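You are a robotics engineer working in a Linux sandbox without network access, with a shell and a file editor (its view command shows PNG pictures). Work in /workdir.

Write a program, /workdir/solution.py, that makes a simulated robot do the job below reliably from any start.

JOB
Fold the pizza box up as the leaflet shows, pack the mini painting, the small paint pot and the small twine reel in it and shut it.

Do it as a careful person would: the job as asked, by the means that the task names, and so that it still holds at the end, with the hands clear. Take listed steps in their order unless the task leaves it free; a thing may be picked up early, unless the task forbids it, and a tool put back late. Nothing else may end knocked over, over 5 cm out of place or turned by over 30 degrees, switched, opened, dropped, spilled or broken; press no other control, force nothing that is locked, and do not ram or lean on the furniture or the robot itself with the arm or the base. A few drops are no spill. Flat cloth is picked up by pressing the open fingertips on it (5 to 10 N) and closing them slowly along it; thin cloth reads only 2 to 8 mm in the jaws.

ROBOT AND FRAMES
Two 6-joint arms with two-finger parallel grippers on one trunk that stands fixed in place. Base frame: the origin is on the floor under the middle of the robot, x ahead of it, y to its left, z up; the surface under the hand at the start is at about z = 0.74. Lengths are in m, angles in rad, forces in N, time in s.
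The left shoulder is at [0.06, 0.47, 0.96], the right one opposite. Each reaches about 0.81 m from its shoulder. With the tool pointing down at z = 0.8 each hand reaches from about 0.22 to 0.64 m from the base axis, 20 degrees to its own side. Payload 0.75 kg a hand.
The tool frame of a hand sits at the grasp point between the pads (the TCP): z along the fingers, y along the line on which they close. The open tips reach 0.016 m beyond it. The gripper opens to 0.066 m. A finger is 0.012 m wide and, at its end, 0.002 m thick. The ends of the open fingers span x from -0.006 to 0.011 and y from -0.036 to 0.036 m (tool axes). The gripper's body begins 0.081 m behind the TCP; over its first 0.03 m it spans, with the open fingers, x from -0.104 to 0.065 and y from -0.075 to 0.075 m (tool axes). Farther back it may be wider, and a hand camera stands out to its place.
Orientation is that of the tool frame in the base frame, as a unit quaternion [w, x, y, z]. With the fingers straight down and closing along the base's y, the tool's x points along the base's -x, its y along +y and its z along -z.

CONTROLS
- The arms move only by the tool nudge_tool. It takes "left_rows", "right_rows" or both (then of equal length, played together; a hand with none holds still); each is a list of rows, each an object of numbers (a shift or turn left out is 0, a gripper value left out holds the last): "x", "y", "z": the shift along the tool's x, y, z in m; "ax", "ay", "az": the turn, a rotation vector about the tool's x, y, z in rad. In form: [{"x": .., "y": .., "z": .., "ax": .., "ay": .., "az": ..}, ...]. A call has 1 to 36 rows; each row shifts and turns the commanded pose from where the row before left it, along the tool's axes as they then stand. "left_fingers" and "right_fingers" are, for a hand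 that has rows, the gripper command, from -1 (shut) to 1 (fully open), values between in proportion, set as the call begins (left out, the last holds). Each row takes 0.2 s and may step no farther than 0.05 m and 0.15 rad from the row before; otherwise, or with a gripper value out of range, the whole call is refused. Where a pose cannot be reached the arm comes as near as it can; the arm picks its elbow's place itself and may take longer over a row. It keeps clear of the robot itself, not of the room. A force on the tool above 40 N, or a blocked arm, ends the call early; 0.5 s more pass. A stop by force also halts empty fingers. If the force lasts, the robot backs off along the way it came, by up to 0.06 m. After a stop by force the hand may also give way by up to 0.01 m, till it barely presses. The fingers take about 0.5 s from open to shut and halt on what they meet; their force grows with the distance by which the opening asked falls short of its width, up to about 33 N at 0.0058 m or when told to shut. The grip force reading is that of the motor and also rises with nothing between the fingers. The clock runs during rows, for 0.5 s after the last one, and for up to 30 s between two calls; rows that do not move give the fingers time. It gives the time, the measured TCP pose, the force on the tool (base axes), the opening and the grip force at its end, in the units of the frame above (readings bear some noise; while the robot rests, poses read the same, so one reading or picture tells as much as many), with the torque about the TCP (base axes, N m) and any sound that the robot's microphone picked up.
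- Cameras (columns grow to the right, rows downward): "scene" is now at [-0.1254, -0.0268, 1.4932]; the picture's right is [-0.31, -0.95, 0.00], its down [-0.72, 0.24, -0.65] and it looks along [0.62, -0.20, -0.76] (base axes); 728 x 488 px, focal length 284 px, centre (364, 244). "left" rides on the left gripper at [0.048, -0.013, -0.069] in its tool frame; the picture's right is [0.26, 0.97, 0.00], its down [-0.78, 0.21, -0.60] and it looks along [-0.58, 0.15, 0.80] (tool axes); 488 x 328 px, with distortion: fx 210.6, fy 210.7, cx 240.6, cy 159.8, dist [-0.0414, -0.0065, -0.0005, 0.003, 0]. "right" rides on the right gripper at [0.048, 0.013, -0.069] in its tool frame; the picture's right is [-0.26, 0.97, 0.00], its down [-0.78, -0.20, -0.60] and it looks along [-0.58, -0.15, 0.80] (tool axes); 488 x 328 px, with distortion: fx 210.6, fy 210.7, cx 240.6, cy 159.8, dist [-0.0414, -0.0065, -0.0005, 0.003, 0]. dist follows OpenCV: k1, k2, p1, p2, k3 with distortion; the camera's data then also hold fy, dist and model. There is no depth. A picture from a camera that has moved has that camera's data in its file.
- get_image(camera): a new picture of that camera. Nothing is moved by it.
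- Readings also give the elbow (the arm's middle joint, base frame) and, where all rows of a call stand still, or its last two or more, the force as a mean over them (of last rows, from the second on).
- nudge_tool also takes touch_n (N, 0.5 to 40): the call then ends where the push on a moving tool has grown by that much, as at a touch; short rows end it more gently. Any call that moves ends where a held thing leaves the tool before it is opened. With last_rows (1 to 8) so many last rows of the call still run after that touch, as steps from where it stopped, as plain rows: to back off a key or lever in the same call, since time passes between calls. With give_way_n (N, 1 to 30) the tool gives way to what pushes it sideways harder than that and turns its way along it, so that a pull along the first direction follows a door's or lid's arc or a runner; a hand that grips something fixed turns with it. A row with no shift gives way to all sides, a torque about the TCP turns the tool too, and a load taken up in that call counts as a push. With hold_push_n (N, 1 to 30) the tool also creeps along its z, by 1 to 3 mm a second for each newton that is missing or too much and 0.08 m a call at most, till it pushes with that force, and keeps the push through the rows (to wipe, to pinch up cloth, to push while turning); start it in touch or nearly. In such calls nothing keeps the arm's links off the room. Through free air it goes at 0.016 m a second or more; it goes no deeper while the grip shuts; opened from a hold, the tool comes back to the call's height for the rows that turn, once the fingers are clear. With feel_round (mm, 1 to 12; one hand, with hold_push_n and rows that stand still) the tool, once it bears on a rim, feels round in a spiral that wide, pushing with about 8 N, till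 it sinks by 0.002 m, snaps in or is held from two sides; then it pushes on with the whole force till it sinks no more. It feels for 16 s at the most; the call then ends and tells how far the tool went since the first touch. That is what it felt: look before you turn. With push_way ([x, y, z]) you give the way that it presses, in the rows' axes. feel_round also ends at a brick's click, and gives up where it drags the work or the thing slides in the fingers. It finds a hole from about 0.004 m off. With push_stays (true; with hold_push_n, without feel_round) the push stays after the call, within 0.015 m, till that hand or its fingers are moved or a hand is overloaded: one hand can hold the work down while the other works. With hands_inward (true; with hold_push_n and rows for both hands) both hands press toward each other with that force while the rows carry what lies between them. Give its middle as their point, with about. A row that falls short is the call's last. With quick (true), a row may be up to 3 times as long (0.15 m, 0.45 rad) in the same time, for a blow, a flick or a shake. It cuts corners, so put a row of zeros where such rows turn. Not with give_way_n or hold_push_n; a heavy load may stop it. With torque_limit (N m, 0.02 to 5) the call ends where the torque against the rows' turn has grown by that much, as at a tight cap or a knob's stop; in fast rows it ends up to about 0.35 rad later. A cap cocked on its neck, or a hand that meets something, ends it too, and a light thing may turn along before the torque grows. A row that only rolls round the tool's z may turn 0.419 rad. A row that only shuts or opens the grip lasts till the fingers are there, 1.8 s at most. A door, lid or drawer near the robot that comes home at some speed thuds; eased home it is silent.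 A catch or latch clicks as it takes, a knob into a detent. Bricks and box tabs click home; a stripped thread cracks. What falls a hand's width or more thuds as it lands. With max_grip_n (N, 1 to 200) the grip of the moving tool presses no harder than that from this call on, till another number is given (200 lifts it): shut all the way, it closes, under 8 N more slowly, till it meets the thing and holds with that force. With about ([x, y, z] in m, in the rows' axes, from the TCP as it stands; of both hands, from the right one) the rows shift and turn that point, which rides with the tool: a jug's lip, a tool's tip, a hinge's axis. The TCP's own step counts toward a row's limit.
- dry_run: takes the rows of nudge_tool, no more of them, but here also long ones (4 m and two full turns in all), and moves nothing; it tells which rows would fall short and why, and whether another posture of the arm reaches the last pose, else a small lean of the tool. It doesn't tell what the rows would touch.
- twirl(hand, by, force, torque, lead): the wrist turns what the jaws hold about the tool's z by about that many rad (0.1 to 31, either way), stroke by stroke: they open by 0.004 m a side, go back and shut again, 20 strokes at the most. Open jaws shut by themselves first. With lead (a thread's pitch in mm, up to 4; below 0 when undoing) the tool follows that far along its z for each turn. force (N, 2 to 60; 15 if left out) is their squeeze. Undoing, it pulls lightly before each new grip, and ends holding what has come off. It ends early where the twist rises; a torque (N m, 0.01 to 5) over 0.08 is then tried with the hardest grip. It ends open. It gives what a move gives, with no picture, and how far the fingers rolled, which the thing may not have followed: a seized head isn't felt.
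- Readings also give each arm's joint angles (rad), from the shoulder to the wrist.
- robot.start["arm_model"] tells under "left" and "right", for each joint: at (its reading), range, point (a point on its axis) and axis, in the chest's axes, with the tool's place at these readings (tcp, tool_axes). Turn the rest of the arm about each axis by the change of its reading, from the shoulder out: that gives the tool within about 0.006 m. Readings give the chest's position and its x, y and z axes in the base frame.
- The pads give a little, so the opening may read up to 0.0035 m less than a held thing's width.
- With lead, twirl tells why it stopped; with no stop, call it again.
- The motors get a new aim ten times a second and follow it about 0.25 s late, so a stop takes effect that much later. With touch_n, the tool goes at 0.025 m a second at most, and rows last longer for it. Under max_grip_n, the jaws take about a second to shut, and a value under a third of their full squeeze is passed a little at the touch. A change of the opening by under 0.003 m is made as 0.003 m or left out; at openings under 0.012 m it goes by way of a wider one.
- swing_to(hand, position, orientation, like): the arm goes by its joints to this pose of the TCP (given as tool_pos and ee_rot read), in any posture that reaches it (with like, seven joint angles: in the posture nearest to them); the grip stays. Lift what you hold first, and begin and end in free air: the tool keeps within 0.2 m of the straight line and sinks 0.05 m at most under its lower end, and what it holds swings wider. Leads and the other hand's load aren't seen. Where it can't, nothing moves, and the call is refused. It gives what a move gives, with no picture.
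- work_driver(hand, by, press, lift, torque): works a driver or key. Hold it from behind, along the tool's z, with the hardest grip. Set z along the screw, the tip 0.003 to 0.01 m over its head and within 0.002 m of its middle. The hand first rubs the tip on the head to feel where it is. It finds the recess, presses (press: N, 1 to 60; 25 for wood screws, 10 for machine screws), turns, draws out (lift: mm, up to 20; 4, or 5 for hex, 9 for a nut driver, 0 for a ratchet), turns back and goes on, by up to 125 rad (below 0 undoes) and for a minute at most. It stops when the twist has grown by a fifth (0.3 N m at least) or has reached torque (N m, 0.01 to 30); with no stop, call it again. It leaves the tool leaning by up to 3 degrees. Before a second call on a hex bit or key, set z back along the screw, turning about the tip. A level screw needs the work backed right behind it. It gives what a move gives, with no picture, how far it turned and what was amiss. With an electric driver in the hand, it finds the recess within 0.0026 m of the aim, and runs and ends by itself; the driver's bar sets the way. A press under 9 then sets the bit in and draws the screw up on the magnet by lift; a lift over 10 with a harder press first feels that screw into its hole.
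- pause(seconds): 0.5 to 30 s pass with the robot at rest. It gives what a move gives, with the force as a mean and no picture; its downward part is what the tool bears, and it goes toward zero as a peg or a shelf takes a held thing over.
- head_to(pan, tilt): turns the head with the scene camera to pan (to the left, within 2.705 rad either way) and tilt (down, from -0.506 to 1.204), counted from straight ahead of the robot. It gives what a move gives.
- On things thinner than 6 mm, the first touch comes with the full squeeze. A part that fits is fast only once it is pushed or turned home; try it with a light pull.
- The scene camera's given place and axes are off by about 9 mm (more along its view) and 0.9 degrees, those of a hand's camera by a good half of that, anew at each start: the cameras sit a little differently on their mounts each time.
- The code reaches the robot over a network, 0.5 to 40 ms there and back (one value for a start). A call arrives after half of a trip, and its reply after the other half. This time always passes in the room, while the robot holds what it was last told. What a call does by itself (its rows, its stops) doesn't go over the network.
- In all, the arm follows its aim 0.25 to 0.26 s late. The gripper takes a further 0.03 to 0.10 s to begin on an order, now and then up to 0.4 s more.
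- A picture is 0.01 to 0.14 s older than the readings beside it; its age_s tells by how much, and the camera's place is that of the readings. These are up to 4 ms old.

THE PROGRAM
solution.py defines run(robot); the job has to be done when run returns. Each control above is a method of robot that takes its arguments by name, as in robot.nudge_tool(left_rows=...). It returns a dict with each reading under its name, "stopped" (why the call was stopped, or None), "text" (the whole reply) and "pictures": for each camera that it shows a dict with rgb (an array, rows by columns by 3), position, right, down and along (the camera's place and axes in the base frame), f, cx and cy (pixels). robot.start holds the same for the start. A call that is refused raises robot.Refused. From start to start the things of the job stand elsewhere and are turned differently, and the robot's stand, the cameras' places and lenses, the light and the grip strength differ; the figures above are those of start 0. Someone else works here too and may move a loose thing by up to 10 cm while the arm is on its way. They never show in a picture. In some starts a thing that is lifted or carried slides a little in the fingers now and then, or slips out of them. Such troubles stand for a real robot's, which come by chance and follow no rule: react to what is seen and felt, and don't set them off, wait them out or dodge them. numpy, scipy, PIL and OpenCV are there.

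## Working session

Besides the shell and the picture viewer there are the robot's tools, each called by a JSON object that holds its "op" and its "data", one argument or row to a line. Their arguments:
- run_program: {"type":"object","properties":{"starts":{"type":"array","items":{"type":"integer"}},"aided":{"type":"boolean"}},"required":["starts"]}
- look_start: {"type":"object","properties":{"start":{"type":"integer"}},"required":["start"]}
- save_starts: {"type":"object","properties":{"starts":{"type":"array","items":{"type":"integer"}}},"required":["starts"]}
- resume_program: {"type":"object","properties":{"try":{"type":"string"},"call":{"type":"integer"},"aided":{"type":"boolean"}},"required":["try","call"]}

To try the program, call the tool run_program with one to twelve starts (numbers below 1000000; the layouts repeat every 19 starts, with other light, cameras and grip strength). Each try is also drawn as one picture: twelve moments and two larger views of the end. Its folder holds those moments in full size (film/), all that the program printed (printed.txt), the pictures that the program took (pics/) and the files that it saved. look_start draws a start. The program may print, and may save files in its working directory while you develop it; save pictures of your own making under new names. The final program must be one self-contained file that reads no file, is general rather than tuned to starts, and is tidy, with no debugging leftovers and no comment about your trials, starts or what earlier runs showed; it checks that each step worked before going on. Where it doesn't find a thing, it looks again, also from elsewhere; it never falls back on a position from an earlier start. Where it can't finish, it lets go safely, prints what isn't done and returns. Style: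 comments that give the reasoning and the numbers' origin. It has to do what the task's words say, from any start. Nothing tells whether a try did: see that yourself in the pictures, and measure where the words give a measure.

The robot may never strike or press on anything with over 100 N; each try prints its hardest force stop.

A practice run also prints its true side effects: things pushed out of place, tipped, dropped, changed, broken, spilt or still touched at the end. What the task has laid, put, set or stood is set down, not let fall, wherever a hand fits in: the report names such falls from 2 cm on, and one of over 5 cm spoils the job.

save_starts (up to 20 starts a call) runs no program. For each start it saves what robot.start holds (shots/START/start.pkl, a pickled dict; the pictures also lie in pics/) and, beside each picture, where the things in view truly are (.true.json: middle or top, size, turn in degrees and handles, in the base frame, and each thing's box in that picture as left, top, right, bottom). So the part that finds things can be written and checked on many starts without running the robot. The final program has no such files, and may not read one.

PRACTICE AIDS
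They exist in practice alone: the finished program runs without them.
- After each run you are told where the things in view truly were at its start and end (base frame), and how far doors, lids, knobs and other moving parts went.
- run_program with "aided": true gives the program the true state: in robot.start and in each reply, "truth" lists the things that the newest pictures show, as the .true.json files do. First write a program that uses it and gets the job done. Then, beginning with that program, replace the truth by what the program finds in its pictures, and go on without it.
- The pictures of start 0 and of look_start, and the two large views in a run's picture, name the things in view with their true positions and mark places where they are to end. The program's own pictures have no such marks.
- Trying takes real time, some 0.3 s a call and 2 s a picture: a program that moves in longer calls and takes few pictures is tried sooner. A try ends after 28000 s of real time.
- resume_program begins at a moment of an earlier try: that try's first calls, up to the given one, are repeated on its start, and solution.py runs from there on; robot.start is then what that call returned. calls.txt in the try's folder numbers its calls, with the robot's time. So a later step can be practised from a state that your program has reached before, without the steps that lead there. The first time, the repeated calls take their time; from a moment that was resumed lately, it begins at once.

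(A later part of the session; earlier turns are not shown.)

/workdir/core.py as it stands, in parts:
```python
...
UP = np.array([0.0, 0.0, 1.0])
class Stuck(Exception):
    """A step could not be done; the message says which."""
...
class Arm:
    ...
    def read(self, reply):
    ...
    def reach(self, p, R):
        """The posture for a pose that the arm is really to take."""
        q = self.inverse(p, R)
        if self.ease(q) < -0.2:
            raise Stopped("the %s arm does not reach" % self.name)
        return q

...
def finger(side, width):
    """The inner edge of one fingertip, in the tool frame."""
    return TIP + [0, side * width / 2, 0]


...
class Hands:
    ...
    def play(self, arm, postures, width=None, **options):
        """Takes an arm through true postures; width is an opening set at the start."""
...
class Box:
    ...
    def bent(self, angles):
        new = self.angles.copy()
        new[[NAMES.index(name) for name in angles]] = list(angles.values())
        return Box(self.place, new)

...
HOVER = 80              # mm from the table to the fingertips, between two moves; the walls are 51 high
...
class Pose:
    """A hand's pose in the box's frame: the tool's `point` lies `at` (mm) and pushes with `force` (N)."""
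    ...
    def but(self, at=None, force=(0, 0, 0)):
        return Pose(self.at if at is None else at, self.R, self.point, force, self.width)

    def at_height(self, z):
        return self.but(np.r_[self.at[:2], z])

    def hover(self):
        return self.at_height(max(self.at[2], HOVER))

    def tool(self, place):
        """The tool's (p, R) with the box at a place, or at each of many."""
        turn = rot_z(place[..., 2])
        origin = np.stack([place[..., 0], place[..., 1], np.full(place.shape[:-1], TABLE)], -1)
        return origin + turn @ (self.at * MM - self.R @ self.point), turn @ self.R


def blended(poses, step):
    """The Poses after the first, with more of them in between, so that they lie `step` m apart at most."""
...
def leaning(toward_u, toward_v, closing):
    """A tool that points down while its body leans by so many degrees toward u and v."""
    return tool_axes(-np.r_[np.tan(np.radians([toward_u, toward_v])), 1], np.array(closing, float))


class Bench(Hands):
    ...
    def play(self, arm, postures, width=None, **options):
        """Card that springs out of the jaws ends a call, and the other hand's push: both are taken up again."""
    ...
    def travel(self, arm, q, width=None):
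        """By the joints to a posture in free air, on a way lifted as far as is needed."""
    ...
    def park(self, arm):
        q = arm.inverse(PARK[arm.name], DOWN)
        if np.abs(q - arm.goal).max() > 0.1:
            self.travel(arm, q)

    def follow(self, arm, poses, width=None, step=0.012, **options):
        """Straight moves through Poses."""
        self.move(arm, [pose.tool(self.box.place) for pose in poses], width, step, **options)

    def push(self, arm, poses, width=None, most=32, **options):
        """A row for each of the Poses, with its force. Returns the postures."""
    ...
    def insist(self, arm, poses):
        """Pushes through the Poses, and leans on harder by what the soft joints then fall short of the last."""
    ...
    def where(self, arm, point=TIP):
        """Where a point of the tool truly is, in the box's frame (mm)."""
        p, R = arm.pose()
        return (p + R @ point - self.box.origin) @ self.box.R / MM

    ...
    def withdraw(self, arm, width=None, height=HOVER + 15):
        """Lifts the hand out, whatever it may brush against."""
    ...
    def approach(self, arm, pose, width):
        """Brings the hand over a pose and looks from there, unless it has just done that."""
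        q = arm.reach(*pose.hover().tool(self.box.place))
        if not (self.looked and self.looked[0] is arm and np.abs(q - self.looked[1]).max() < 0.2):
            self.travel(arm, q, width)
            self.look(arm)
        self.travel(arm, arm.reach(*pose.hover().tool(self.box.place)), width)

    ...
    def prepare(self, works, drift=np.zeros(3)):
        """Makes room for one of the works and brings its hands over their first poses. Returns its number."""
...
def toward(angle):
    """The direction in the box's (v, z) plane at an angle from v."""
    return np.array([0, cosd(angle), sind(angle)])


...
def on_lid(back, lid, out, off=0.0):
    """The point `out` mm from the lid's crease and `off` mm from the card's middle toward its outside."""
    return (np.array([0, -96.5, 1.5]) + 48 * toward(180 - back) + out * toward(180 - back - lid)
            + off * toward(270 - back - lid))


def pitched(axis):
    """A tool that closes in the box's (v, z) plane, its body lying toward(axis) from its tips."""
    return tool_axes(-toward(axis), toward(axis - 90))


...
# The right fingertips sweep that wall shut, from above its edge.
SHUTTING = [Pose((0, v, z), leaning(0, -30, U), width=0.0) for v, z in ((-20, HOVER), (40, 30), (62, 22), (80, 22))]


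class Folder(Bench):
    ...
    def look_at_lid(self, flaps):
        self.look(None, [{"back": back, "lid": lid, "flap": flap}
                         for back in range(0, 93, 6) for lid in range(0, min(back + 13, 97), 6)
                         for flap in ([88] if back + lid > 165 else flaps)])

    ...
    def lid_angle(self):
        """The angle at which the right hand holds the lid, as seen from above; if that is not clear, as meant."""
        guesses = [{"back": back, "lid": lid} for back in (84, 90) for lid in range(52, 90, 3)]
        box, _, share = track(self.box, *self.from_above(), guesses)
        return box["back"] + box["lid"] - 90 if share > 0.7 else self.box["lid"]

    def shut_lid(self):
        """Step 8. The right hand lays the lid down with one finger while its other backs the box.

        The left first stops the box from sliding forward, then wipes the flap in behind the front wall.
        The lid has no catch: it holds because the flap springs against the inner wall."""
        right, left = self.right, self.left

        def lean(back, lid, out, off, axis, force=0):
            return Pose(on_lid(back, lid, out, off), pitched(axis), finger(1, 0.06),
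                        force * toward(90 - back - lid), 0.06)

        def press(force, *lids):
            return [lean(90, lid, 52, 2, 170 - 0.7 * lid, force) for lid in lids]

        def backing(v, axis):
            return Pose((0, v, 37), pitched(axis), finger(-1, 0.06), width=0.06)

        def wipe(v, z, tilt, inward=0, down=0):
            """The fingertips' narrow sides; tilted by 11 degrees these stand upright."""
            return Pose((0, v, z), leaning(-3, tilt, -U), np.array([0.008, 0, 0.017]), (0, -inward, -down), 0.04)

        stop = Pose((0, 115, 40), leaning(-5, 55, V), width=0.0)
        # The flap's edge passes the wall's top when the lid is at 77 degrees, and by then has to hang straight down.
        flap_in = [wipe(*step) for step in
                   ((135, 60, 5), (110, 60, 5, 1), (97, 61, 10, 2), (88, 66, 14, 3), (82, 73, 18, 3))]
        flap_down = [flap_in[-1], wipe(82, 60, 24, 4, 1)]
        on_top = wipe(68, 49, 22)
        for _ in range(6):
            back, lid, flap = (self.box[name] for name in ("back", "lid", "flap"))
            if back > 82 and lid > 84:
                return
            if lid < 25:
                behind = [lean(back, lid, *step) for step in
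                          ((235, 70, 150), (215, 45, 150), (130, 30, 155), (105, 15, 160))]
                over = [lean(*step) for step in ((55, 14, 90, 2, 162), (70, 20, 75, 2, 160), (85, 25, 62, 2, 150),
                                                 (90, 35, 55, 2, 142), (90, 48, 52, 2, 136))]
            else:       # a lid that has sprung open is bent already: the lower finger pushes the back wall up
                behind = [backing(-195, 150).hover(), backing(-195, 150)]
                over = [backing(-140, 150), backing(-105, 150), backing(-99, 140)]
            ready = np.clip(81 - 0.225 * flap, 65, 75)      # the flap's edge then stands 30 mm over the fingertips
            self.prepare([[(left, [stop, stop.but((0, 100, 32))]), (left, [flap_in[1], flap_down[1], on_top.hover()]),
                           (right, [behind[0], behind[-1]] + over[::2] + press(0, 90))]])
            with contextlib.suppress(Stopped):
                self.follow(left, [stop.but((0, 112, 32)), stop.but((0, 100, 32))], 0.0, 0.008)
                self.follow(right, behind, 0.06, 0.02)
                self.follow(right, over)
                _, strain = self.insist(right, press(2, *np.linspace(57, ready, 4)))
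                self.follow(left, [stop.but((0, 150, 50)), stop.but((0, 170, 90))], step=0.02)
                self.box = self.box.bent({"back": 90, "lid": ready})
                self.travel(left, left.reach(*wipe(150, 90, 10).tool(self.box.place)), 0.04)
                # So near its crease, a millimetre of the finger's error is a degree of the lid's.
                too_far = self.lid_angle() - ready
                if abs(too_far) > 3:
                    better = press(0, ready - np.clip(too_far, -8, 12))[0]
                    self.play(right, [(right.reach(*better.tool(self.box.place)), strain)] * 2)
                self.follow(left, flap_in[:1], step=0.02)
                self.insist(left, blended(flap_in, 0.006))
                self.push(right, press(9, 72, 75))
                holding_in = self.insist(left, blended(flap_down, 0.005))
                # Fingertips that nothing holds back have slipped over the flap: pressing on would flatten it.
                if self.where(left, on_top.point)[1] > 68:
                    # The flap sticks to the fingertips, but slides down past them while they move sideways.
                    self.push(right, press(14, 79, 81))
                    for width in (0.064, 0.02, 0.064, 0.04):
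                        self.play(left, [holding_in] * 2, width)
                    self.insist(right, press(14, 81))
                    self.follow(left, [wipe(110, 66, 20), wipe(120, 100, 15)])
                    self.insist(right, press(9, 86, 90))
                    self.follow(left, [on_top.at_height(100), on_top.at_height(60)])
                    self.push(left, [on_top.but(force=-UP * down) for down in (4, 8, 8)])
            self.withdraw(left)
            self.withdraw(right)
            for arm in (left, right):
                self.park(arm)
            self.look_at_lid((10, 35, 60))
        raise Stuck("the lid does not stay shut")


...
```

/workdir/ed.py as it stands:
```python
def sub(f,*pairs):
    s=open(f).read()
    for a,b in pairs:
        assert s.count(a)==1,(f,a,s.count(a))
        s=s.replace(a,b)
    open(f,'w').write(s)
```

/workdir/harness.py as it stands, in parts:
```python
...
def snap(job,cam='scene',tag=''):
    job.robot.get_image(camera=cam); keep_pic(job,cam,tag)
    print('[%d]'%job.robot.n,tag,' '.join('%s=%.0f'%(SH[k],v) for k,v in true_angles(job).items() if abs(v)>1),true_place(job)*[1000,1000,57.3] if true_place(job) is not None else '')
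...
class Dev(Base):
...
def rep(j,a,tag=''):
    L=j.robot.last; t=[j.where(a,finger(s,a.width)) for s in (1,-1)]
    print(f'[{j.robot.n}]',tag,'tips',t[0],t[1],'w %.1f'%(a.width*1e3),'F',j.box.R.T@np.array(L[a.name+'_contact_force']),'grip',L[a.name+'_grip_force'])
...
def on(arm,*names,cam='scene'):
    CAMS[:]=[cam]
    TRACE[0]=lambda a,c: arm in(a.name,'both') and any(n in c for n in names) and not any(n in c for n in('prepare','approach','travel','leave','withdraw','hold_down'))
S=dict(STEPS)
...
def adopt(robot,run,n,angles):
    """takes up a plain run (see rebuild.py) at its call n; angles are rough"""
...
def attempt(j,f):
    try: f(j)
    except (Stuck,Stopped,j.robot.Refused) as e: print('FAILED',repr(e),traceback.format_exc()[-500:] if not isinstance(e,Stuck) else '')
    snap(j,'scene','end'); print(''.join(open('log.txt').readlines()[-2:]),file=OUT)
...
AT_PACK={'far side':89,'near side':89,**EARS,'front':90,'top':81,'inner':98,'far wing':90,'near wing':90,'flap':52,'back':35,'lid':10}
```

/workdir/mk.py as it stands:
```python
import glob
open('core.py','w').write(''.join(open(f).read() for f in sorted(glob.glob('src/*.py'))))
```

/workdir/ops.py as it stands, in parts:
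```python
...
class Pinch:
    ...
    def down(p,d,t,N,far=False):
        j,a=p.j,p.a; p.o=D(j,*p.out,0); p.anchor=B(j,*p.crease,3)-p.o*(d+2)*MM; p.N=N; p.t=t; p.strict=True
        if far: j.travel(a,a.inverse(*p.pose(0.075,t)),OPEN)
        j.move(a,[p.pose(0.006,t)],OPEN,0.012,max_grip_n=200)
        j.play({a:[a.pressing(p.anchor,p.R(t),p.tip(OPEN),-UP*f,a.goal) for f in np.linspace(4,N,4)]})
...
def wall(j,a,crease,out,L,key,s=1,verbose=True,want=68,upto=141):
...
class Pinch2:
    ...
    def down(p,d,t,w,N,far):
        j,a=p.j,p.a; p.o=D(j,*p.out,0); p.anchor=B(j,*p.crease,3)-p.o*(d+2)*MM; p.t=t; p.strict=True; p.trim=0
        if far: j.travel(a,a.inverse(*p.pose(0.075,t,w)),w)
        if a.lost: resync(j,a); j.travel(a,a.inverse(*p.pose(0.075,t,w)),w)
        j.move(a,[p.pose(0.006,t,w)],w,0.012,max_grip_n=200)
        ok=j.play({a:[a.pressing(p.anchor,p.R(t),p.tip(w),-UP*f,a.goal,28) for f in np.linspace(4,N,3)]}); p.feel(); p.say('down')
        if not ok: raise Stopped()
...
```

```bash
cd /workdir && grep -ln "def shut_lid" src/*; grep -n "^HOVER" core.py; grep -n "    def follow" -A22 core.py; grep -n "    def park" -A10 core.py; grep -n "^class Pose" -A40 core.py; grep -n "^def on_lid" -B2 -A12 core.py; grep -n "look_at_lid" core.py; cat ed.py
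```

```text
src/f_fold.py
1017:HOVER = 80              # mm from the table to the fingertips, between two moves; the walls are 51 high
1235:    def follow(self, arm, poses, width=None, step=0.012, **options):
1236-        """Straight moves through Poses."""
1237-        self.move(arm, [pose.tool(self.box.place) for pose in poses], width, step, **options)
1238-
1239-    def push(self, arm, poses, width=None, most=32, **options):
1240-        """A row for each of the Poses, with its force. Returns the postures."""
1241-        postures, q = [], arm.goal
1242-        for pose in poses:
1243-            p, R = pose.tool(self.box.place)
1244-            postures.append(arm.pressing(p + R @ pose.point, R, pose.point, self.box.R @ pose.force, q, most))
1245-            q = postures[-1][0]
1246-        self.play(arm, postures, width, **options)
1247-        return postures
1248-
1249-    def insist(self, arm, poses):
1250-        """Pushes through the Poses, and leans on harder by what the soft joints then fall short of the last."""
1251-        q, strain = self.push(arm, poses + poses[-1:])[-1]
1252-        for _ in range(3):
1253-            short = (poses[-1].at - self.where(arm, poses[-1].point)) @ unit(poses[-1].force)
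1254-            if short < 1.5 or arm.force > 27:
1255-                break
1256-            strain = strain + 0.8 * (q - arm.joints - arm.offsets)
1257-            self.play(arm, [(q, strain)] * 2)
1230:    def park(self, arm):
1231-        q = arm.inverse(PARK[arm.name], DOWN)
1232-        if np.abs(q - arm.goal).max() > 0.1:
1233-            self.travel(arm, q)
1234-
1235-    def follow(self, arm, poses, width=None, step=0.012, **options):
1236-        """Straight moves through Poses."""
1237-        self.move(arm, [pose.tool(self.box.place) for pose in poses], width, step, **options)
1238-
1239-    def push(self, arm, poses, width=None, most=32, **options):
1240-        """A row for each of the Poses, with its force. Returns the postures."""
1023:class Pose:
1024-    """A hand's pose in the box's frame: the tool's `point` lies `at` (mm) and pushes with `force` (N)."""
1025-
1026-    def __init__(self, at, R, point=TIP, force=(0, 0, 0), width=OPEN):
1027-        self.at, self.R, self.point = np.array(at, float), R, point
1028-        self.force, self.width = np.array(force, float), width
1029-
1030-    def but(self, at=None, force=(0, 0, 0)):
1031-        return Pose(self.at if at is None else at, self.R, self.point, force, self.width)
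1032-
1033-    def at_height(self, z):
1034-        return self.but(np.r_[self.at[:2], z])
1035-
1036-    def hover(self):
1037-        return self.at_height(max(self.at[2], HOVER))
1038-
1039-    def tool(self, place):
1040-        """The tool's (p, R) with the box at a place, or at each of many."""
1041-        turn = rot_z(place[..., 2])
1042-        origin = np.stack([place[..., 0], place[..., 1], np.full(place.shape[:-1], TABLE)], -1)
1043-        return origin + turn @ (self.at * MM - self.R @ self.point), turn @ self.R
1044-
1045-
1046-def blended(poses, step):
1047-    """The Poses after the first, with more of them in between, so that they lie `step` m apart at most."""
1048-    path = []
1049-    for a, b in zip(poses, poses[1:]):
1050-        steps = between((a.at * MM, a.R), (b.at * MM, b.R), step)
1051-        for k, (_, R) in enumerate(steps, 1):
1052-            at, point, force = (x + (y - x) * k / len(steps)
1053-                                for x, y in ((a.at, b.at), (a.point, b.point), (a.force, b.force)))
1054-            path.append(Pose(at, R, point, force, b.width))
1055-    return path
1056-
1057-
1058-def leaning(toward_u, toward_v, closing):
1059-    """A tool that points down while its body leans by so many degrees toward u and v."""
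1060-    return tool_axes(-np.r_[np.tan(np.radians([toward_u, toward_v])), 1], np.array(closing, float))
1061-
1062-
1063-class Bench(Hands):
1564-
1565-
1566:def on_lid(back, lid, out, off=0.0):
1567-    """The point `out` mm from the lid's crease and `off` mm from the card's middle toward its outside."""
1568-    return (np.array([0, -96.5, 1.5]) + 48 * toward(180 - back) + out * toward(180 - back - lid)
1569-            + off * toward(270 - back - lid))
1570-
1571-
1572-def pitched(axis):
1573-    """A tool that closes in the box's (v, z) plane, its body lying toward(axis) from its tips."""
1574-    return tool_axes(-toward(axis), toward(axis - 90))
1575-
1576-
1577-def closing(v, z, lean, width, down, inward=0):
1578-    """The left jaws astride the roll, placed by their outer fingertip."""
1831:    def look_at_lid(self, flaps):
1877:            self.look_at_lid([self.box["flap"]])
1960:            self.look_at_lid((10, 35, 60))
def sub(f,*pairs):
    s=open(f).read()
    for a,b in pairs:
        assert s.count(a)==1,(f,a,s.count(a))
        s=s.replace(a,b)
    open(f,'w').write(s)
```

```bash
cd /workdir && cp src/f_fold.py old/f_fold_170.py && cat > tmp/e.py <<'E'
import sys; sys.path.insert(0,'/workdir')
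from ed import sub
f='src/f_fold.py'
s=open(f).read()
a=s.index('    def shut_lid(self):'); b=s.index('        raise Stuck("the lid does not stay shut")')
b=s.index('\n',b)+1
new='''    def shut_lid(self):
        """Step 8. The lid has no catch: it holds because the flap springs against the inner wall.

        From above, a shut lid (182 degrees with the back wall) is seen to some 6 degrees only. So the fingertips
        have to find it level with the walls, and the picture tells that it has not sprung up afterwards."""
        for _ in range(8):
            level = False
            with contextlib.suppress(Stopped):
                if self.box["back"] + self.box["lid"] > 163:        # only a flap that is in holds it so low
                    self.approach(self.left, ON_LID.at_height(110), ON_LID.width)
                    level = self.press_lid()
                elif self.lower_lid():
                    level = self.press_lid()
            self.withdraw(self.left)
            self.withdraw(self.right)
            for arm in (self.left, self.right):
                self.park(arm)
            self.look_at_lid((10, 35, 60))
            if level and self.box["back"] + self.box["lid"] > 173:
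                return
        raise Stuck("the lid does not stay shut")

    def press_lid(self):
        """Presses the lid's front down. Returns whether the fingertips then lie no higher than the walls (51 mm)."""
        self.follow(self.left, [ON_LID.at_height(100), ON_LID.at_height(60)])
        self.insist(self.left, [ON_LID.but(force=-UP * down) for down in (4, 8)])
        return self.where(self.left, ON_LID.point)[2] < 53

    def lower_lid(self):
        """The right hand lays the lid down with one finger while its other backs the box.

        The left first stops the box from sliding forward, then wipes the flap in behind the front wall.
        Returns whether the flap was there to be wiped in."""
        right, left = self.right, self.left

        def lean(back, lid, out, off, axis, force=0):
            return Pose(on_lid(back, lid, out, off), pitched(axis), finger(1, 0.06),
                        force * toward(90 - back - lid), 0.06)

        def press(force, *lids):
            return [lean(90, lid, 52, 2, 170 - 0.7 * lid, force) for lid in lids]

        def backing(v, axis):
            return Pose((0, v, 37), pitched(axis), finger(-1, 0.06), width=0.06)

        stop = Pose((0, 115, 40), leaning(-5, 55, V), width=0.0)
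        # The flap's edge passes the wall's top when the lid is at 77 degrees, and by then has to hang straight down.
        flap_in = [wipe(*step) for step in
                   ((135, 60, 5), (110, 60, 5, 1), (97, 61, 10, 2), (88, 66, 14, 3), (82, 73, 18, 3))]
        flap_down = [flap_in[-1], wipe(82, 60, 24, 4, 1)]
        back, lid, flap = (self.box[name] for name in ("back", "lid", "flap"))
        if lid < 25:
            behind = [lean(back, lid, *step) for step in
                      ((235, 70, 150), (215, 45, 150), (130, 30, 155), (105, 15, 160))]
            over = [lean(*step) for step in ((55, 14, 90, 2, 162), (70, 20, 75, 2, 160), (85, 25, 62, 2, 150),
                                             (90, 35, 55, 2, 142), (90, 48, 52, 2, 136))]
        else:       # a lid that has sprung open is bent already: the lower finger pushes the back wall up
            behind = [backing(-195, 150).hover(), backing(-195, 150)]
            over = [backing(-140, 150), backing(-105, 150), backing(-99, 140)]
        ready = np.clip(81 - 0.225 * flap, 65, 75)      # the flap's edge then stands 30 mm over the fingertips
        self.prepare([[(left, [stop, stop.but((0, 100, 32))]), (left, [flap_in[1], flap_down[1], ON_LID.hover()]),
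                       (right, [behind[0], behind[-1]] + over[::2] + press(0, 90))]])
        self.follow(left, [stop.but((0, 112, 32)), stop.but((0, 100, 32))], 0.0, 0.008)
        self.follow(right, behind, 0.06, 0.02)
        self.follow(right, over)
        _, strain = self.insist(right, press(2, *np.linspace(57, ready, 4)))
        self.follow(left, [stop.but((0, 150, 50)), stop.but((0, 170, 90))], step=0.02)
        self.box = self.box.bent({"back": 90, "lid": ready})
        self.travel(left, left.reach(*wipe(150, 90, 10).tool(self.box.place)), 0.04)
        # So near its crease, a millimetre of the finger's error is a degree of the lid's.
        too_far = self.lid_angle() - ready
        if abs(too_far) > 3:
            better = press(0, ready - np.clip(too_far, -8, 12))[0]
            self.play(right, [(right.reach(*better.tool(self.box.place)), strain)] * 2)
        self.follow(left, flap_in[:1], step=0.02)
        self.insist(left, blended(flap_in, 0.006))
        self.push(right, press(9, 72, 75))
        holding_in = self.insist(left, blended(flap_down, 0.005))
        # Fingertips that nothing holds back have slipped over the flap: pressing on would flatten it.
        if self.where(left, ON_LID.point)[1] <= 68:
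            return False
        # The flap sticks to the fingertips, but slides down past them while they move sideways.
        self.push(right, press(14, 79, 81))
        for width in (0.064, 0.02, 0.064, 0.04):
            self.play(left, [holding_in] * 2, width)
        self.insist(right, press(14, 81))
        self.follow(left, [wipe(110, 66, 20), wipe(120, 100, 15)])
        self.insist(right, press(9, 86, 90))
        return True
'''
open(f,'w').write(s[:a]+new+s[b:])
sub(f,('''def closing(v, z, lean, width, down, inward=0):''','''def wipe(v, z, tilt, inward=0, down=0):
    """The left fingertips' narrow sides; tilted by 11 degrees these stand upright."""
    return Pose((0, v, z), leaning(-3, tilt, -U), np.array([0.008, 0, 0.017]), (0, -inward, -down), 0.04)


def closing(v, z, lean, width, down, inward=0):'''),
('''for v, z in ((-20, HOVER), (40, 30), (62, 22), (80, 22))]
''','''for v, z in ((-20, HOVER), (40, 30), (62, 22), (80, 22))]
ON_LID = wipe(68, 49, 22)       # 16 mm behind the shut lid's front edge
'''))
E
python3 tmp/e.py && python3 mk.py && awk 'length>120' core.py | wc -l && cat > stub_lid.py <<'E'
import sys; sys.path.insert(0,'/workdir')
from harness import *
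def run(robot):
    print(robot.start['text'][:1500])
    j=adopt(robot,'170_start1334',946,{**AT_PACK,'back':87,'lid':85,'flap':85})
    for a in j.arms.values(): rep(j,a,a.name)
    print('left point',j.where(j.left,ON_LID.point))
    j.withdraw(j.left); j.withdraw(j.right)
    for a in (j.left,j.right): j.park(a)
    j.look_at_lid((10,35,60)); snap(j,'scene','released')
    on('left','press_lid',cam='scene')
    pl=Dev.press_lid
    def p(self):
        r=pl(self); print('press_lid',r,self.where(self.left,ON_LID.point)); return r
    Dev.press_lid=p
    attempt(j,S['lid'])
E
cp stub_lid.py solution.py
```

```text
0
```

{"op": "resume_program", "data": {
  "try": "170_start1334",
  "call": 946,
  "aided": true
}}

```text
start 1334: the program ran to its end; ended at 1366 s after 27 calls; force stops 7, the hardest at 41 N; side effects: none; picture: runs/171_start1334/film.png
truly, at the start (base frame, m): pizza box middle [0.349, -0.105, 0.741], turned -168.0 degrees; mini painting middle [0.441, 0.211, 0.752], turned -85.0 degrees; pizza box inside top [0.349, -0.107, 0.743], turned -168.0 degrees; small paint pot middle [0.351, 0.203, 0.754], turned -85.0 degrees; small twine reel middle [0.273, 0.196, 0.754], turned -85.0 degrees; kit tray middle [0.361, 0.204, 0.745], turned -85.0 degrees; pizza box right side middle [0.236, -0.128, 0.741], turned to 0.0 degrees (shut 90.0, open 0.0); pizza box back wall middle [0.374, -0.223, 0.741], turned to -0.0 degrees (shut 90.0, open 0.0); pizza box front wall middle [0.325, 0.013, 0.741], turned to -0.0 degrees (shut 90.0, open 0.0); pizza box left side middle [0.462, -0.081, 0.741], turned to 0.0 degrees (shut 90.0, open 0.0); pizza box right back ear middle [0.26, -0.246, 0.741], turned to 0.0 degrees (shut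 90.0, open 0.0); pizza box wall top middle [0.319, 0.04, 0.741], turned to -0.0 degrees (shut 90.0, open 0.0); pizza box right front ear middle [0.211, -0.009, 0.741], turned to -0.0 degrees (shut 90.0, open 0.0); pizza box inner wall middle [0.313, 0.066, 0.741], turned to 0.0 degrees (shut 90.0, open 0.0); pizza box left back ear middle [0.487, -0.199, 0.741], turned to 0.0 degrees (shut 90.0, open 0.0); pizza box left front ear middle [0.437, 0.038, 0.741], turned to -0.0 degrees (shut 90.0, open 0.0)
truly, at the end (base frame, m): pizza box inside top [0.354, -0.133, 0.743], turned 176.0 degrees; yellow t-shirt middle [0.515, 0.455, 0.762], its own corners (two of the hem, then the upper outer ends) [[0.565, 0.479, 0.743], [0.511, 0.45, 0.742], [0.482, 0.517, 0.741], [0.559, 0.34, 0.741]], the middle of its top edge [0.469, 0.42, 0.742], 22% lying open; kit tray middle [0.361, 0.204, 0.745], turned -85.0 degrees; pizza box back wall middle [0.348, -0.228, 0.766], turned to 88.7 degrees (shut 90.0, open 0.0)
truly, parts that move: pizza box right side turns from 90 (shut) to 0 (open) degrees: 0 at the start, 0 to 146.3 on the way, 89.5 at the end; pizza box back wall turns from 90 (shut) to 0 (open) degrees: -0 at the start, -0.5 to 90.6 on the way, 88.7 at the end; pizza box front wall turns from 90 (shut) to 0 (open) degrees: -0 at the start, -0.8 to 91 on the way, 89.4 at the end; pizza box left side turns from 90 (shut) to 0 (open) degrees: 0 at the start, 0 to 147.4 on the way, 89.5 at the end; pizza box right back ear turns from 90 (shut) to 0 (open) degrees: 0 at the start, -27.8 to 172 on the way, 89.3 at the end; pizza box wall top turns from 90 (shut) to 0 (open) degrees: -0 at the start, -0.2 to 97.2 on the way, 82.4 at the end; pizza box right front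 ear turns from 90 (shut) to 0 (open) degrees: -0 at the start, -27.9 to 166.7 on the way, 89.6 at the end; pizza box inner wall turns from 90 (shut) to 0 (open) degrees: 0 at the start, -0.1 to 108.7 on the way, 96.7 at the end
time: 1330.8
left_tool_pos: [0.3364, -0.033, 0.8046]
left_ee_rot: [0.145, 0.693, -0.692, 0.144]
left_contact_force: [-5.3, 5.2, 0.2]
left_mean force: [4.67, -3.85, -5.26]
left_ft_torque: [-0.3, -0.24, -0.22]
left_width: 0.0201
left_grip_force: 2.5
left_joint angles: [0.991, 0.744, 0.0, 1.361, 0.342, 0.714, 2.339]
left_elbow: [0.1949, 0.263, 1.1401]
right_tool_pos: [0.3576, -0.2155, 0.8046]
right_ee_rot: [0.001, 0.039, 0.977, 0.211]
right_contact_force: [-0.9, -3.3, 2.4]
right_mean force: [-2.13, -5.89, 12.53]
right_ft_torque: [0.12, -0.18, -0.13]
right_width: 0.06
right_grip_force: 0.0
right_joint angles: [0.531, 0.34, 0.0, 2.14, 0.733, 0.543, -0.003]
right_elbow: [0.1949, -0.391, 1.2231]
left joints allow a turn about the tool's z of: [5.411, -0.698]
chest position: [0.0, 0.0, 0.9599]
chest axes: [[1.0, 0.0, 0.0001], [0.0, 1.0, 0.0], [-0.0001, 0.0, 1.0]]
head pan, tilt: [-0.106, 0.888]
stops so far: 7, the hardest at 41 N
stopped in row 1 (right hand): the force on the tool passed its limit at 40 N (the readings are from after the stop); the commanded pose is now the measured one
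[972] look - B=87 L=96 P=88 | at [ 355. -130.   -4.] err [-0.6  1.1  0. ] play 0 share 0.86 1.8s
[973] end fS=90 nS=90 fFE=90 nFE=90 fBE=89 nBE=89 F=89 T=82 I=97 B=89 L=93 fW=93 nW=92 P=87 [ 354. -131.   -4.]
```

```bash
cd /workdir && cp old/core_170.py solution.py; d=$(ls -d runs/*start1334* | tail -1); echo $d; cat $d/log.txt
```

```text
runs/171_start1334
adopted {'far side': 89.5, 'near side': 88.8, 'far front ear': 89.6, 'near front ear': 89.6, 'far back ear': 89.3, 'near back ear': 89.3, 'front': 89.4, 'top': 82.4, 'inner': 96.7, 'back': 86.5, 'lid': 84.8, 'near wing': 92.2, 'flap': 112.5}
[950] look -  | at [ 356. -131.   -4.] err [0. 0. 0.] play 0 share 0.85 0.2s
[951] adopted fS=90 nS=89 fFE=90 nFE=90 fBE=89 nBE=89 F=89 T=82 I=97 B=86 L=85 nW=92 P=112 [ 354. -131.   -4.]
[951] left tips [-38.8  81.8  49.5] [-18.7  82.4  50.4] w 20.1 F [-5.6  4.8  0.2] grip 2.5
[951] right tips [  0.6 -49.3  57.3] [   2.5 -104.5   33.9] w 60.0 F [-0.7 -3.4  2.4] grip 0.0
left point [-28.7  77.3  52.1]
   resync l [ 9.  4. -3.]
   resync r [-2.  3.  0.]
[958] look - B=86 L=86 P=88(-24)!! | at [ 356. -131.   -4.] err [ 0.2  0.5 -0.1] play 0 share 0.89 1.9s
[959] released fS=90 nS=89 fFE=90 nFE=90 fBE=89 nBE=89 F=89 T=82 I=97 B=87 L=85 nW=92 P=112 [ 354. -131.   -4.]
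[962] look l  | at [ 355. -131.   -4.] err [-0.5  0.3  0.2] play 3 share 0.91 0.3s
  [964] press_lid:1916 l [-19.  74.  58.] [20. 75. 60.] miss [0. 2. 1.] w40 F [ 2. -1.  4.] g0 | L=91.0 P=88.3 box [-1. -0. -0.] z0
  [966] insist:1251 l [-21.  76.  46.] [19. 77. 47.] miss [-1.  4. -0.] w40 F [0. 0. 8.] g0 | B=88.7 L=93.4 P=86.6 box [-1. -0. -0.] z0
press_lid True [-1.  71.9 48.6]
   resync l [-0.  1. -2.]
[972] look - B=87 L=96 P=88 | at [ 355. -130.   -4.] err [-0.6  1.1  0. ] play 0 share 0.86 1.8s
[973] end fS=90 nS=90 fFE=90 nFE=90 fBE=89 nBE=89 F=89 T=82 I=97 B=89 L=93 fW=93 nW=92 P=87 [ 354. -131.   -4.]
```

```bash
cd /workdir && cat > tmp/e.py <<'E'
import sys; sys.path.insert(0,'/workdir')
from ed import sub
sub('src/f_fold.py',
('''        for _ in range(8):
            level = False
            with contextlib.suppress(Stopped):
                if self.box["back"] + self.box["lid"] > 163:        # only a flap that is in holds it so low
                    self.approach(self.left, ON_LID.at_height(110), ON_LID.width)
                    level = self.press_lid()
                elif self.lower_lid():
                    level = self.press_lid()
''','''        for attempt in range(8):
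            level = False
            with contextlib.suppress(Stopped):
                if self.box["back"] + self.box["lid"] > 163:        # only a flap that is in holds it so low
                    self.approach(self.left, ON_LID.at_height(110), ON_LID.width)
                    level = self.press_lid(8 + attempt)
                elif self.lower_lid():
                    level = self.press_lid(8)
'''),
('''    def press_lid(self):
        """Presses the lid's front down. Returns whether the fingertips then lie no higher than the walls (51 mm)."""
''','''    def press_lid(self, force):
        """Presses the lid's front down. Returns whether it is then level with the walls: 51 mm, felt to 4 mm."""
'''),
('''        self.insist(self.left, [ON_LID.but(force=-UP * down) for down in (4, 8)])
        return self.where(self.left, ON_LID.point)[2] < 53
''','''        self.push(self.left, [ON_LID.but(force=-UP * down) for down in (force / 2, force, force)])
        return self.where(self.left, ON_LID.point)[2] < 55
'''))
E
python3 tmp/e.py && python3 mk.py && awk 'length>120' core.py | wc -l && cp core.py solution.py && cp core.py old/core_172.py && python3 -c "import solution" && diff old/core_170.py core.py | head -150
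```

```text
0
1576a1577,1581
> def wipe(v, z, tilt, inward=0, down=0):
>     """The left fingertips' narrow sides; tilted by 11 degrees these stand upright."""
>     return Pose((0, v, z), leaning(-3, tilt, -U), np.array([0.008, 0, 0.017]), (0, -inward, -down), 0.04)
> 
> 
1589a1595
> ON_LID = wipe(68, 49, 22)       # 16 mm behind the shut lid's front edge
1887c1893,1921
<         """Step 8. The right hand lays the lid down with one finger while its other backs the box.
---
>         """Step 8. The lid has no catch: it holds because the flap springs against the inner wall.
> 
>         From above, a shut lid (182 degrees with the back wall) is seen to some 6 degrees only. So the fingertips
>         have to find it level with the walls, and the picture tells that it has not sprung up afterwards."""
>         for attempt in range(8):
>             level = False
>             with contextlib.suppress(Stopped):
>                 if self.box["back"] + self.box["lid"] > 163:        # only a flap that is in holds it so low
>                     self.approach(self.left, ON_LID.at_height(110), ON_LID.width)
>                     level = self.press_lid(8 + attempt)
>                 elif self.lower_lid():
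>                     level = self.press_lid(8)
>             self.withdraw(self.left)
>             self.withdraw(self.right)
>             for arm in (self.left, self.right):
>                 self.park(arm)
>             self.look_at_lid((10, 35, 60))
>             if level and self.box["back"] + self.box["lid"] > 173:
>                 return
>         raise Stuck("the lid does not stay shut")
> 
>     def press_lid(self, force):
>         """Presses the lid's front down. Returns whether it is then level with the walls: 51 mm, felt to 4 mm."""
>         self.follow(self.left, [ON_LID.at_height(100), ON_LID.at_height(60)])
>         self.push(self.left, [ON_LID.but(force=-UP * down) for down in (force / 2, force, force)])
>         return self.where(self.left, ON_LID.point)[2] < 55
> 
>     def lower_lid(self):
>         """The right hand lays the lid down with one finger while its other backs the box.
1890c1924
<         The lid has no catch: it holds because the flap springs against the inner wall."""
---
>         Returns whether the flap was there to be wiped in."""
1903,1906d1936
<         def wipe(v, z, tilt, inward=0, down=0):
<             """The fingertips' narrow sides; tilted by 11 degrees these stand upright."""
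<             return Pose((0, v, z), leaning(-3, tilt, -U), np.array([0.008, 0, 0.017]), (0, -inward, -down), 0.04)
< 
1912,1961c1942,1980
<         on_top = wipe(68, 49, 22)
<         for _ in range(6):
<             back, lid, flap = (self.box[name] for name in ("back", "lid", "flap"))
<             if back > 82 and lid > 84:
<                 return
<             if lid < 25:
<                 behind = [lean(back, lid, *step) for step in
<                           ((235, 70, 150), (215, 45, 150), (130, 30, 155), (105, 15, 160))]
<                 over = [lean(*step) for step in ((55, 14, 90, 2, 162), (70, 20, 75, 2, 160), (85, 25, 62, 2, 150),
<                                                  (90, 35, 55, 2, 142), (90, 48, 52, 2, 136))]
<             else:       # a lid that has sprung open is bent already: the lower finger pushes the back wall up
<                 behind = [backing(-195, 150).hover(), backing(-195, 150)]
<                 over = [backing(-140, 150), backing(-105, 150), backing(-99, 140)]
<             ready = np.clip(81 - 0.225 * flap, 65, 75)      # the flap's edge then stands 30 mm over the fingertips
<             self.prepare([[(left, [stop, stop.but((0, 100, 32))]), (left, [flap_in[1], flap_down[1], on_top.hover()]),
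<                            (right, [behind[0], behind[-1]] + over[::2] + press(0, 90))]])
<             with contextlib.suppress(Stopped):
<                 self.follow(left, [stop.but((0, 112, 32)), stop.but((0, 100, 32))], 0.0, 0.008)
<                 self.follow(right, behind, 0.06, 0.02)
<                 self.follow(right, over)
<                 _, strain = self.insist(right, press(2, *np.linspace(57, ready, 4)))
<                 self.follow(left, [stop.but((0, 150, 50)), stop.but((0, 170, 90))], step=0.02)
<                 self.box = self.box.bent({"back": 90, "lid": ready})
<                 self.travel(left, left.reach(*wipe(150, 90, 10).tool(self.box.place)), 0.04)
<                 # So near its crease, a millimetre of the finger's error is a degree of the lid's.
<                 too_far = self.lid_angle() - ready
<                 if abs(too_far) > 3:
<                     better = press(0, ready - np.clip(too_far, -8, 12))[0]
<                     self.play(right, [(right.reach(*better.tool(self.box.place)), strain)] * 2)
<                 self.follow(left, flap_in[:1], step=0.02)
<                 self.insist(left, blended(flap_in, 0.006))
<                 self.push(right, press(9, 72, 75))
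<                 holding_in = self.insist(left, blended(flap_down, 0.005))
<                 # Fingertips that nothing holds back have slipped over the flap: pressing on would flatten it.
<                 if self.where(left, on_top.point)[1] > 68:
<                     # The flap sticks to the fingertips, but slides down past them while they move sideways.
<                     self.push(right, press(14, 79, 81))
<                     for width in (0.064, 0.02, 0.064, 0.04):
<                         self.play(left, [holding_in] * 2, width)
<                     self.insist(right, press(14, 81))
<                     self.follow(left, [wipe(110, 66, 20), wipe(120, 100, 15)])
<                     self.insist(right, press(9, 86, 90))
<                     self.follow(left, [on_top.at_height(100), on_top.at_height(60)])
<                     self.push(left, [on_top.but(force=-UP * down) for down in (4, 8, 8)])
<             self.withdraw(left)
<             self.withdraw(right)
<             for arm in (left, right):
<                 self.park(arm)
<             self.look_at_lid((10, 35, 60))
<         raise Stuck("the lid does not stay shut")
---
>         back, lid, flap = (self.box[name] for name in ("back", "lid", "flap"))
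>         if lid < 25:
>             behind = [lean(back, lid, *step) for step in
>                       ((235, 70, 150), (215, 45, 150), (130, 30, 155), (105, 15, 160))]
>             over = [lean(*step) for step in ((55, 14, 90, 2, 162), (70, 20, 75, 2, 160), (85, 25, 62, 2, 150),
>                                              (90, 35, 55, 2, 142), (90, 48, 52, 2, 136))]
>         else:       # a lid that has sprung open is bent already: the lower finger pushes the back wall up
>             behind = [backing(-195, 150).hover(), backing(-195, 150)]
>             over = [backing(-140, 150), backing(-105, 150), backing(-99, 140)]
>         ready = np.clip(81 - 0.225 * flap, 65, 75)      # the flap's edge then stands 30 mm over the fingertips
>         self.prepare([[(left, [stop, stop.but((0, 100, 32))]), (left, [flap_in[1], flap_down[1], ON_LID.hover()]),
>                        (right, [behind[0], behind[-1]] + over[::2] + press(0, 90))]])
>         self.follow(left, [stop.but((0, 112, 32)), stop.but((0, 100, 32))], 0.0, 0.008)
>         self.follow(right, behind, 0.06, 0.02)
>         self.follow(right, over)
>         _, strain = self.insist(right, press(2, *np.linspace(57, ready, 4)))
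>         self.follow(left, [stop.but((0, 150, 50)), stop.but((0, 170, 90))], step=0.02)
>         self.box = self.box.bent({"back": 90, "lid": ready})
>         self.travel(left, left.reach(*wipe(150, 90, 10).tool(self.box.place)), 0.04)
>         # So near its crease, a millimetre of the finger's error is a degree of the lid's.
>         too_far = self.lid_angle() - ready
>         if abs(too_far) > 3:
>             better = press(0, ready - np.clip(too_far, -8, 12))[0]
>             self.play(right, [(right.reach(*better.tool(self.box.place)), strain)] * 2)
>         self.follow(left, flap_in[:1], step=0.02)
>         self.insist(left, blended(flap_in, 0.006))
>         self.push(right, press(9, 72, 75))
>         holding_in = self.insist(left, blended(flap_down, 0.005))
>         # Fingertips that nothing holds back have slipped over the flap: pressing on would flatten it.
>         if self.where(left, ON_LID.point)[1] <= 68:
>             return False
>         # The flap sticks to the fingertips, but slides down past them while they move sideways.
>         self.push(right, press(14, 79, 81))
>         for width in (0.064, 0.02, 0.064, 0.04):
>             self.play(left, [holding_in] * 2, width)
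>         self.insist(right, press(14, 81))
>         self.follow(left, [wipe(110, 66, 20), wipe(120, 100, 15)])
>         self.insist(right, press(9, 86, 90))
>         return True
```

{"op": "run_program", "data": {
  "starts": [1334,1341,1342,1343,1344,1345,1346,1347,1348,1520,1521,1522]
}}

```text
start 1334: the program ran to its end; ended at 1330 s after 938 calls; force stops 5, the hardest at 40 N; side effects: none; picture: runs/172_start1334/film.png
truly, at the start (base frame, m): pizza box middle [0.349, -0.105, 0.741], turned -168.0 degrees; mini painting middle [0.441, 0.211, 0.752], turned -85.0 degrees; pizza box inside top [0.349, -0.107, 0.743], turned -168.0 degrees; small paint pot middle [0.351, 0.203, 0.754], turned -85.0 degrees; small twine reel middle [0.273, 0.196, 0.754], turned -85.0 degrees; kit tray middle [0.361, 0.204, 0.745], turned -85.0 degrees; pizza box right side middle [0.236, -0.128, 0.741], turned to 0.0 degrees (shut 90.0, open 0.0); pizza box back wall middle [0.374, -0.223, 0.741], turned to -0.0 degrees (shut 90.0, open 0.0); pizza box front wall middle [0.325, 0.013, 0.741], turned to -0.0 degrees (shut 90.0, open 0.0); pizza box left side middle [0.462, -0.081, 0.741], turned to 0.0 degrees (shut 90.0, open 0.0); pizza box right back ear middle [0.26, -0.246, 0.741], turned to 0.0 degrees (shut 90.0, open 0.0); pizza box wall top middle [0.319, 0.04, 0.741], turned to -0.0 degrees (shut 90.0, open 0.0); pizza box right front ear middle [0.211, -0.009, 0.741], turned to -0.0 degrees (shut 90.0, open 0.0); pizza box inner wall middle [0.313, 0.066, 0.741], turned to 0.0 degrees (shut 90.0, open 0.0); pizza box left back ear middle [0.487, -0.199, 0.741], turned to 0.0 degrees (shut 90.0, open 0.0); pizza box left front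 ear middle [0.437, 0.038, 0.741], turned to -0.0 degrees (shut 90.0, open 0.0)
truly, at the end (base frame, m): pizza box middle [0.349, -0.122, 0.741], turned 178.0 degrees; mini painting middle [0.314, -0.152, 0.751], turned 175.0 degrees; pizza box inside top [0.349, -0.124, 0.743], turned 178.0 degrees; small paint pot middle [0.385, -0.147, 0.753], turned 32.0 degrees; small twine reel middle [0.358, -0.077, 0.753], turned 50.0 degrees; yellow t-shirt middle [0.515, 0.455, 0.762], its own corners (two of the hem, then the upper outer ends) [[0.565, 0.479, 0.743], [0.511, 0.45, 0.742], [0.482, 0.517, 0.741], [0.559, 0.34, 0.741]], the middle of its top edge [0.469, 0.42, 0.742], 22% lying open; kit tray middle [0.361, 0.204, 0.745], turned -85.0 degrees; pizza box back wall middle [0.344, -0.219, 0.766], turned to 88.2 degrees (shut 90.0, open 0.0); pizza box right back ear middle [0.28, -0.212, 0.766], turned to 90.6 degrees (shut 90.0, open 0.0); pizza box left back ear middle [0.409, -0.218, 0.766], turned to 90.6 degrees (shut 90.0, open 0.0)
truly, parts that move: pizza box right side turns from 90 (shut) to 0 (open) degrees: 0 at the start, 0 to 145.5 on the way, 89.6 at the end; pizza box back wall turns from 90 (shut) to 0 (open) degrees: -0 at the start, -0.5 to 90.6 on the way, 88.2 at the end; pizza box front wall turns from 90 (shut) to 0 (open) degrees: -0 at the start, -0.5 to 91.8 on the way, 89.5 at the end; pizza box left side turns from 90 (shut) to 0 (open) degrees: 0 at the start, 0 to 145.1 on the way, 89.6 at the end; pizza box right back ear turns from 90 (shut) to 0 (open) degrees: 0 at the start, -25.8 to 172 on the way, 90.6 at the end; pizza box wall top turns from 90 (shut) to 0 (open) degrees: -0 at the start, -0.2 to 97.3 on the way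, 82.2 at the end; pizza box right front ear turns from 90 (shut) to 0 (open) degrees: -0 at the start, -25.9 to 166.1 on the way, 89.6 at the end; pizza box inner wall turns from 90 (shut) to 0 (open) degrees: 0 at the start, 0 to 110 on the way, 96.9 at the end
Done after 90 s: finding the blank
Done after 187 s: the far side wall
Done after 380 s: the near side wall
Done after 440 s: the near back ear
Done after 476 s: the far back ear
Done after 537 s: the far front ear
Done after 596 s: the near front ear
Done after 626 s: the front wall
Done after 695 s: the inner wall
Done after 813 s: the far wing
Done after 946 s: the near wing
Done after 1033 s: the flap
Done after 1128 s: the back wall
Done after 1243 s: the packing
Done after 1330 s: shutting the lid
The box is folded, packed and shut.

start 1341: the program ran to its end; ended at 1426 s after 1018 calls; force stops 7, the hardest at 41 N; side effects: none; picture: runs/172_start1341/film.png
truly, at the start (base frame, m): pizza box middle [0.383, -0.256, 0.741], turned -153.0 degrees; mini painting middle [0.508, 0.11, 0.752], turned -86.0 degrees; pizza box inside top [0.384, -0.258, 0.743], turned -153.0 degrees; small paint pot middle [0.418, 0.103, 0.754], turned -86.0 degrees; small twine reel middle [0.34, 0.097, 0.754], turned -86.0 degrees; kit tray middle [0.428, 0.104, 0.745], turned -86.0 degrees; pizza box inner wall middle [0.305, -0.1, 0.741], turned to 0.0 degrees (shut 90.0, open 0.0); pizza box left front ear middle [0.432, -0.095, 0.741], turned to -0.0 degrees (shut 90.0, open 0.0); pizza box front wall middle [0.329, -0.148, 0.741], turned to -0.0 degrees (shut 90.0, open 0.0); pizza box wall top middle [0.317, -0.124, 0.741], turned to -0.0 degrees (shut 90.0, open 0.0); pizza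 box right side middle [0.28, -0.308, 0.741], turned to 0.0 degrees (shut 90.0, open 0.0); pizza box right front ear middle [0.225, -0.199, 0.741], turned to -0.0 degrees (shut 90.0, open 0.0); pizza box left side middle [0.487, -0.205, 0.741], turned to 0.0 degrees (shut 90.0, open 0.0); pizza box back wall middle [0.437, -0.364, 0.741], turned to -0.0 degrees (shut 90.0, open 0.0); pizza box right back ear middle [0.334, -0.416, 0.741], turned to 0.0 degrees (shut 90.0, open 0.0); pizza box left back ear middle [0.54, -0.312, 0.741], turned to 0.0 degrees (shut 90.0, open 0.0)
truly, at the end (base frame, m): pizza box middle [0.305, -0.192, 0.741], turned -176.0 degrees; mini painting middle [0.276, -0.225, 0.751], turned -177.0 degrees; pizza box inside top [0.305, -0.194, 0.743], turned -176.0 degrees; small paint pot middle [0.344, -0.215, 0.753], turned 9.0 degrees; small twine reel middle [0.309, -0.148, 0.753], turned -81.0 degrees; pizza box right back ear middle [0.248, -0.291, 0.766], turned to 89.6 degrees (shut 90.0, open 0.0); pizza box back wall middle [0.313, -0.29, 0.766], turned to 87.5 degrees (shut 90.0, open 0.0); pizza box left back ear middle [0.377, -0.281, 0.766], turned to 89.5 degrees (shut 90.0, open 0.0); yellow t-shirt middle [0.565, 0.406, 0.762], its own corners (two of the hem, then the upper outer ends) [[0.615, 0.429, 0.743], [0.561, 0.4, 0.742], [0.532, 0.467, 0.741], [0.609, 0.29, 0.741]], the middle of its top edge [0.519, 0.37, 0.742], 22% lying open; pizza box lid middle [0.306, -0.199, 0.786], turned to 94.6 degrees (shut 90.0, open 0.0); pizza box right lid wing middle [0.218, -0.204, 0.767], turned to 88.4 degrees (shut 90.0, open 0.0); pizza box right side middle [0.214, -0.199, 0.766], turned to 89.6 degrees (shut 90.0, open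 0.0)
truly, parts that move: pizza box inner wall turns from 90 (shut) to 0 (open) degrees: 0 at the start, -0.1 to 108.9 on the way, 94.9 at the end; pizza box left front ear turns from 90 (shut) to 0 (open) degrees: -0 at the start, -29.6 to 165.2 on the way, 89.6 at the end; pizza box front wall turns from 90 (shut) to 0 (open) degrees: -0 at the start, -0.3 to 90.9 on the way, 89.4 at the end; pizza box wall top turns from 90 (shut) to 0 (open) degrees: -0 at the start, -0.2 to 97.3 on the way, 84.2 at the end; pizza box right side turns from 90 (shut) to 0 (open) degrees: 0 at the start, 0 to 146.7 on the way, 89.6 at the end; pizza box right front ear turns from 90 (shut) to 0 (open) degrees: -0 at the start, -27.9 to 167.5 on the way, 89.6 at the end; pizza box left side turns from 90 (shut) to 0 (open) degrees: 0 at the start, 0 to 149 on the way, 89.6 at the end; pizza box back wall turns from 90 (shut) to 0 (open) degrees: -0 at the start, -0.6 to 90.6 on the way, 87.5 at the end
Done after 74 s: finding the blank
Done after 212 s: the far side wall
Done after 368 s: the near side wall
Done after 428 s: the near back ear
Done after 464 s: the far back ear
Done after 504 s: the far front ear
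Done after 563 s: the near front ear
Done after 615 s: the front wall
Done after 685 s: the inner wall
Done after 849 s: the far wing
Done after 996 s: the near wing
Done after 1058 s: the flap
Done after 1174 s: the back wall
Done after 1322 s: the packing
Done after 1426 s: shutting the lid
The box is folded, packed and shut.

start 1342: the program ran to its end; ended at 1361 s after 942 calls; force stops 5, the hardest at 40 N; side effects: none; picture: runs/172_start1342/film.png
truly, at the start (base frame, m): pizza box middle [0.368, -0.109, 0.741], turned 165.0 degrees; mini painting middle [0.455, 0.193, 0.752], turned -92.0 degrees; pizza box inside top [0.367, -0.11, 0.743], turned 165.0 degrees; small paint pot middle [0.365, 0.197, 0.754], turned -92.0 degrees; small twine reel middle [0.288, 0.199, 0.754], turned -92.0 degrees; kit tray middle [0.375, 0.196, 0.745], turned -92.0 degrees; pizza box inner wall middle [0.412, 0.06, 0.741], turned to 0.0 degrees (shut 90.0, open 0.0); pizza box wall top middle [0.406, 0.034, 0.741], turned to -0.0 degrees (shut 90.0, open 0.0); pizza box right front ear middle [0.287, 0.039, 0.741], turned to -0.0 degrees (shut 90.0, open 0.0); pizza box front wall middle [0.399, 0.008, 0.741], turned to -0.0 degrees (shut 90.0, open 0.0); pizza box right side middle [0.256, -0.079, 0.741], turned to 0.0 degrees (shut 90.0, open 0.0); pizza box left front ear middle [0.511, -0.02, 0.741], turned to -0.0 degrees (shut 90.0, open 0.0); pizza box right back ear middle [0.226, -0.196, 0.741], turned to 0.0 degrees (shut 90.0, open 0.0); pizza box back wall middle [0.337, -0.226, 0.741], turned to -0.0 degrees (shut 90.0, open 0.0); yellow t-shirt middle [0.515, 0.455, 0.762], its own corners (two of the hem, then the upper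 outer ends) [[0.566, 0.478, 0.743], [0.511, 0.449, 0.742], [0.483, 0.517, 0.741], [0.559, 0.34, 0.741]], the middle of its top edge [0.47, 0.42, 0.742], 22% lying open; pizza box left side middle [0.48, -0.138, 0.741], turned to 0.0 degrees (shut 90.0, open 0.0)
truly, at the end (base frame, m): pizza box middle [0.353, -0.13, 0.741], turned 172.0 degrees; mini painting middle [0.316, -0.161, 0.751], turned 170.0 degrees; pizza box inside top [0.353, -0.132, 0.743], turned 172.0 degrees; small paint pot middle [0.384, -0.161, 0.753], turned 21.0 degrees; small twine reel middle [0.366, -0.083, 0.753], turned 97.0 degrees; yellow t-shirt middle [0.515, 0.455, 0.762], its own corners (two of the hem, then the upper outer ends) [[0.566, 0.478, 0.743], [0.511, 0.449, 0.742], [0.483, 0.517, 0.741], [0.559, 0.34, 0.741]], the middle of its top edge [0.47, 0.42, 0.742], 22% lying open; pizza box back wall middle [0.339, -0.227, 0.766], turned to 87.6 degrees (shut 90.0, open 0.0); kit tray middle [0.375, 0.196, 0.745], turned -92.0 degrees; pizza box right back ear middle [0.276, -0.213, 0.766], turned to 89.6 degrees (shut 90.0, open 0.0); pizza box left back ear middle [0.404, -0.232, 0.766], turned to 89.6 degrees (shut 90.0, open 0.0)
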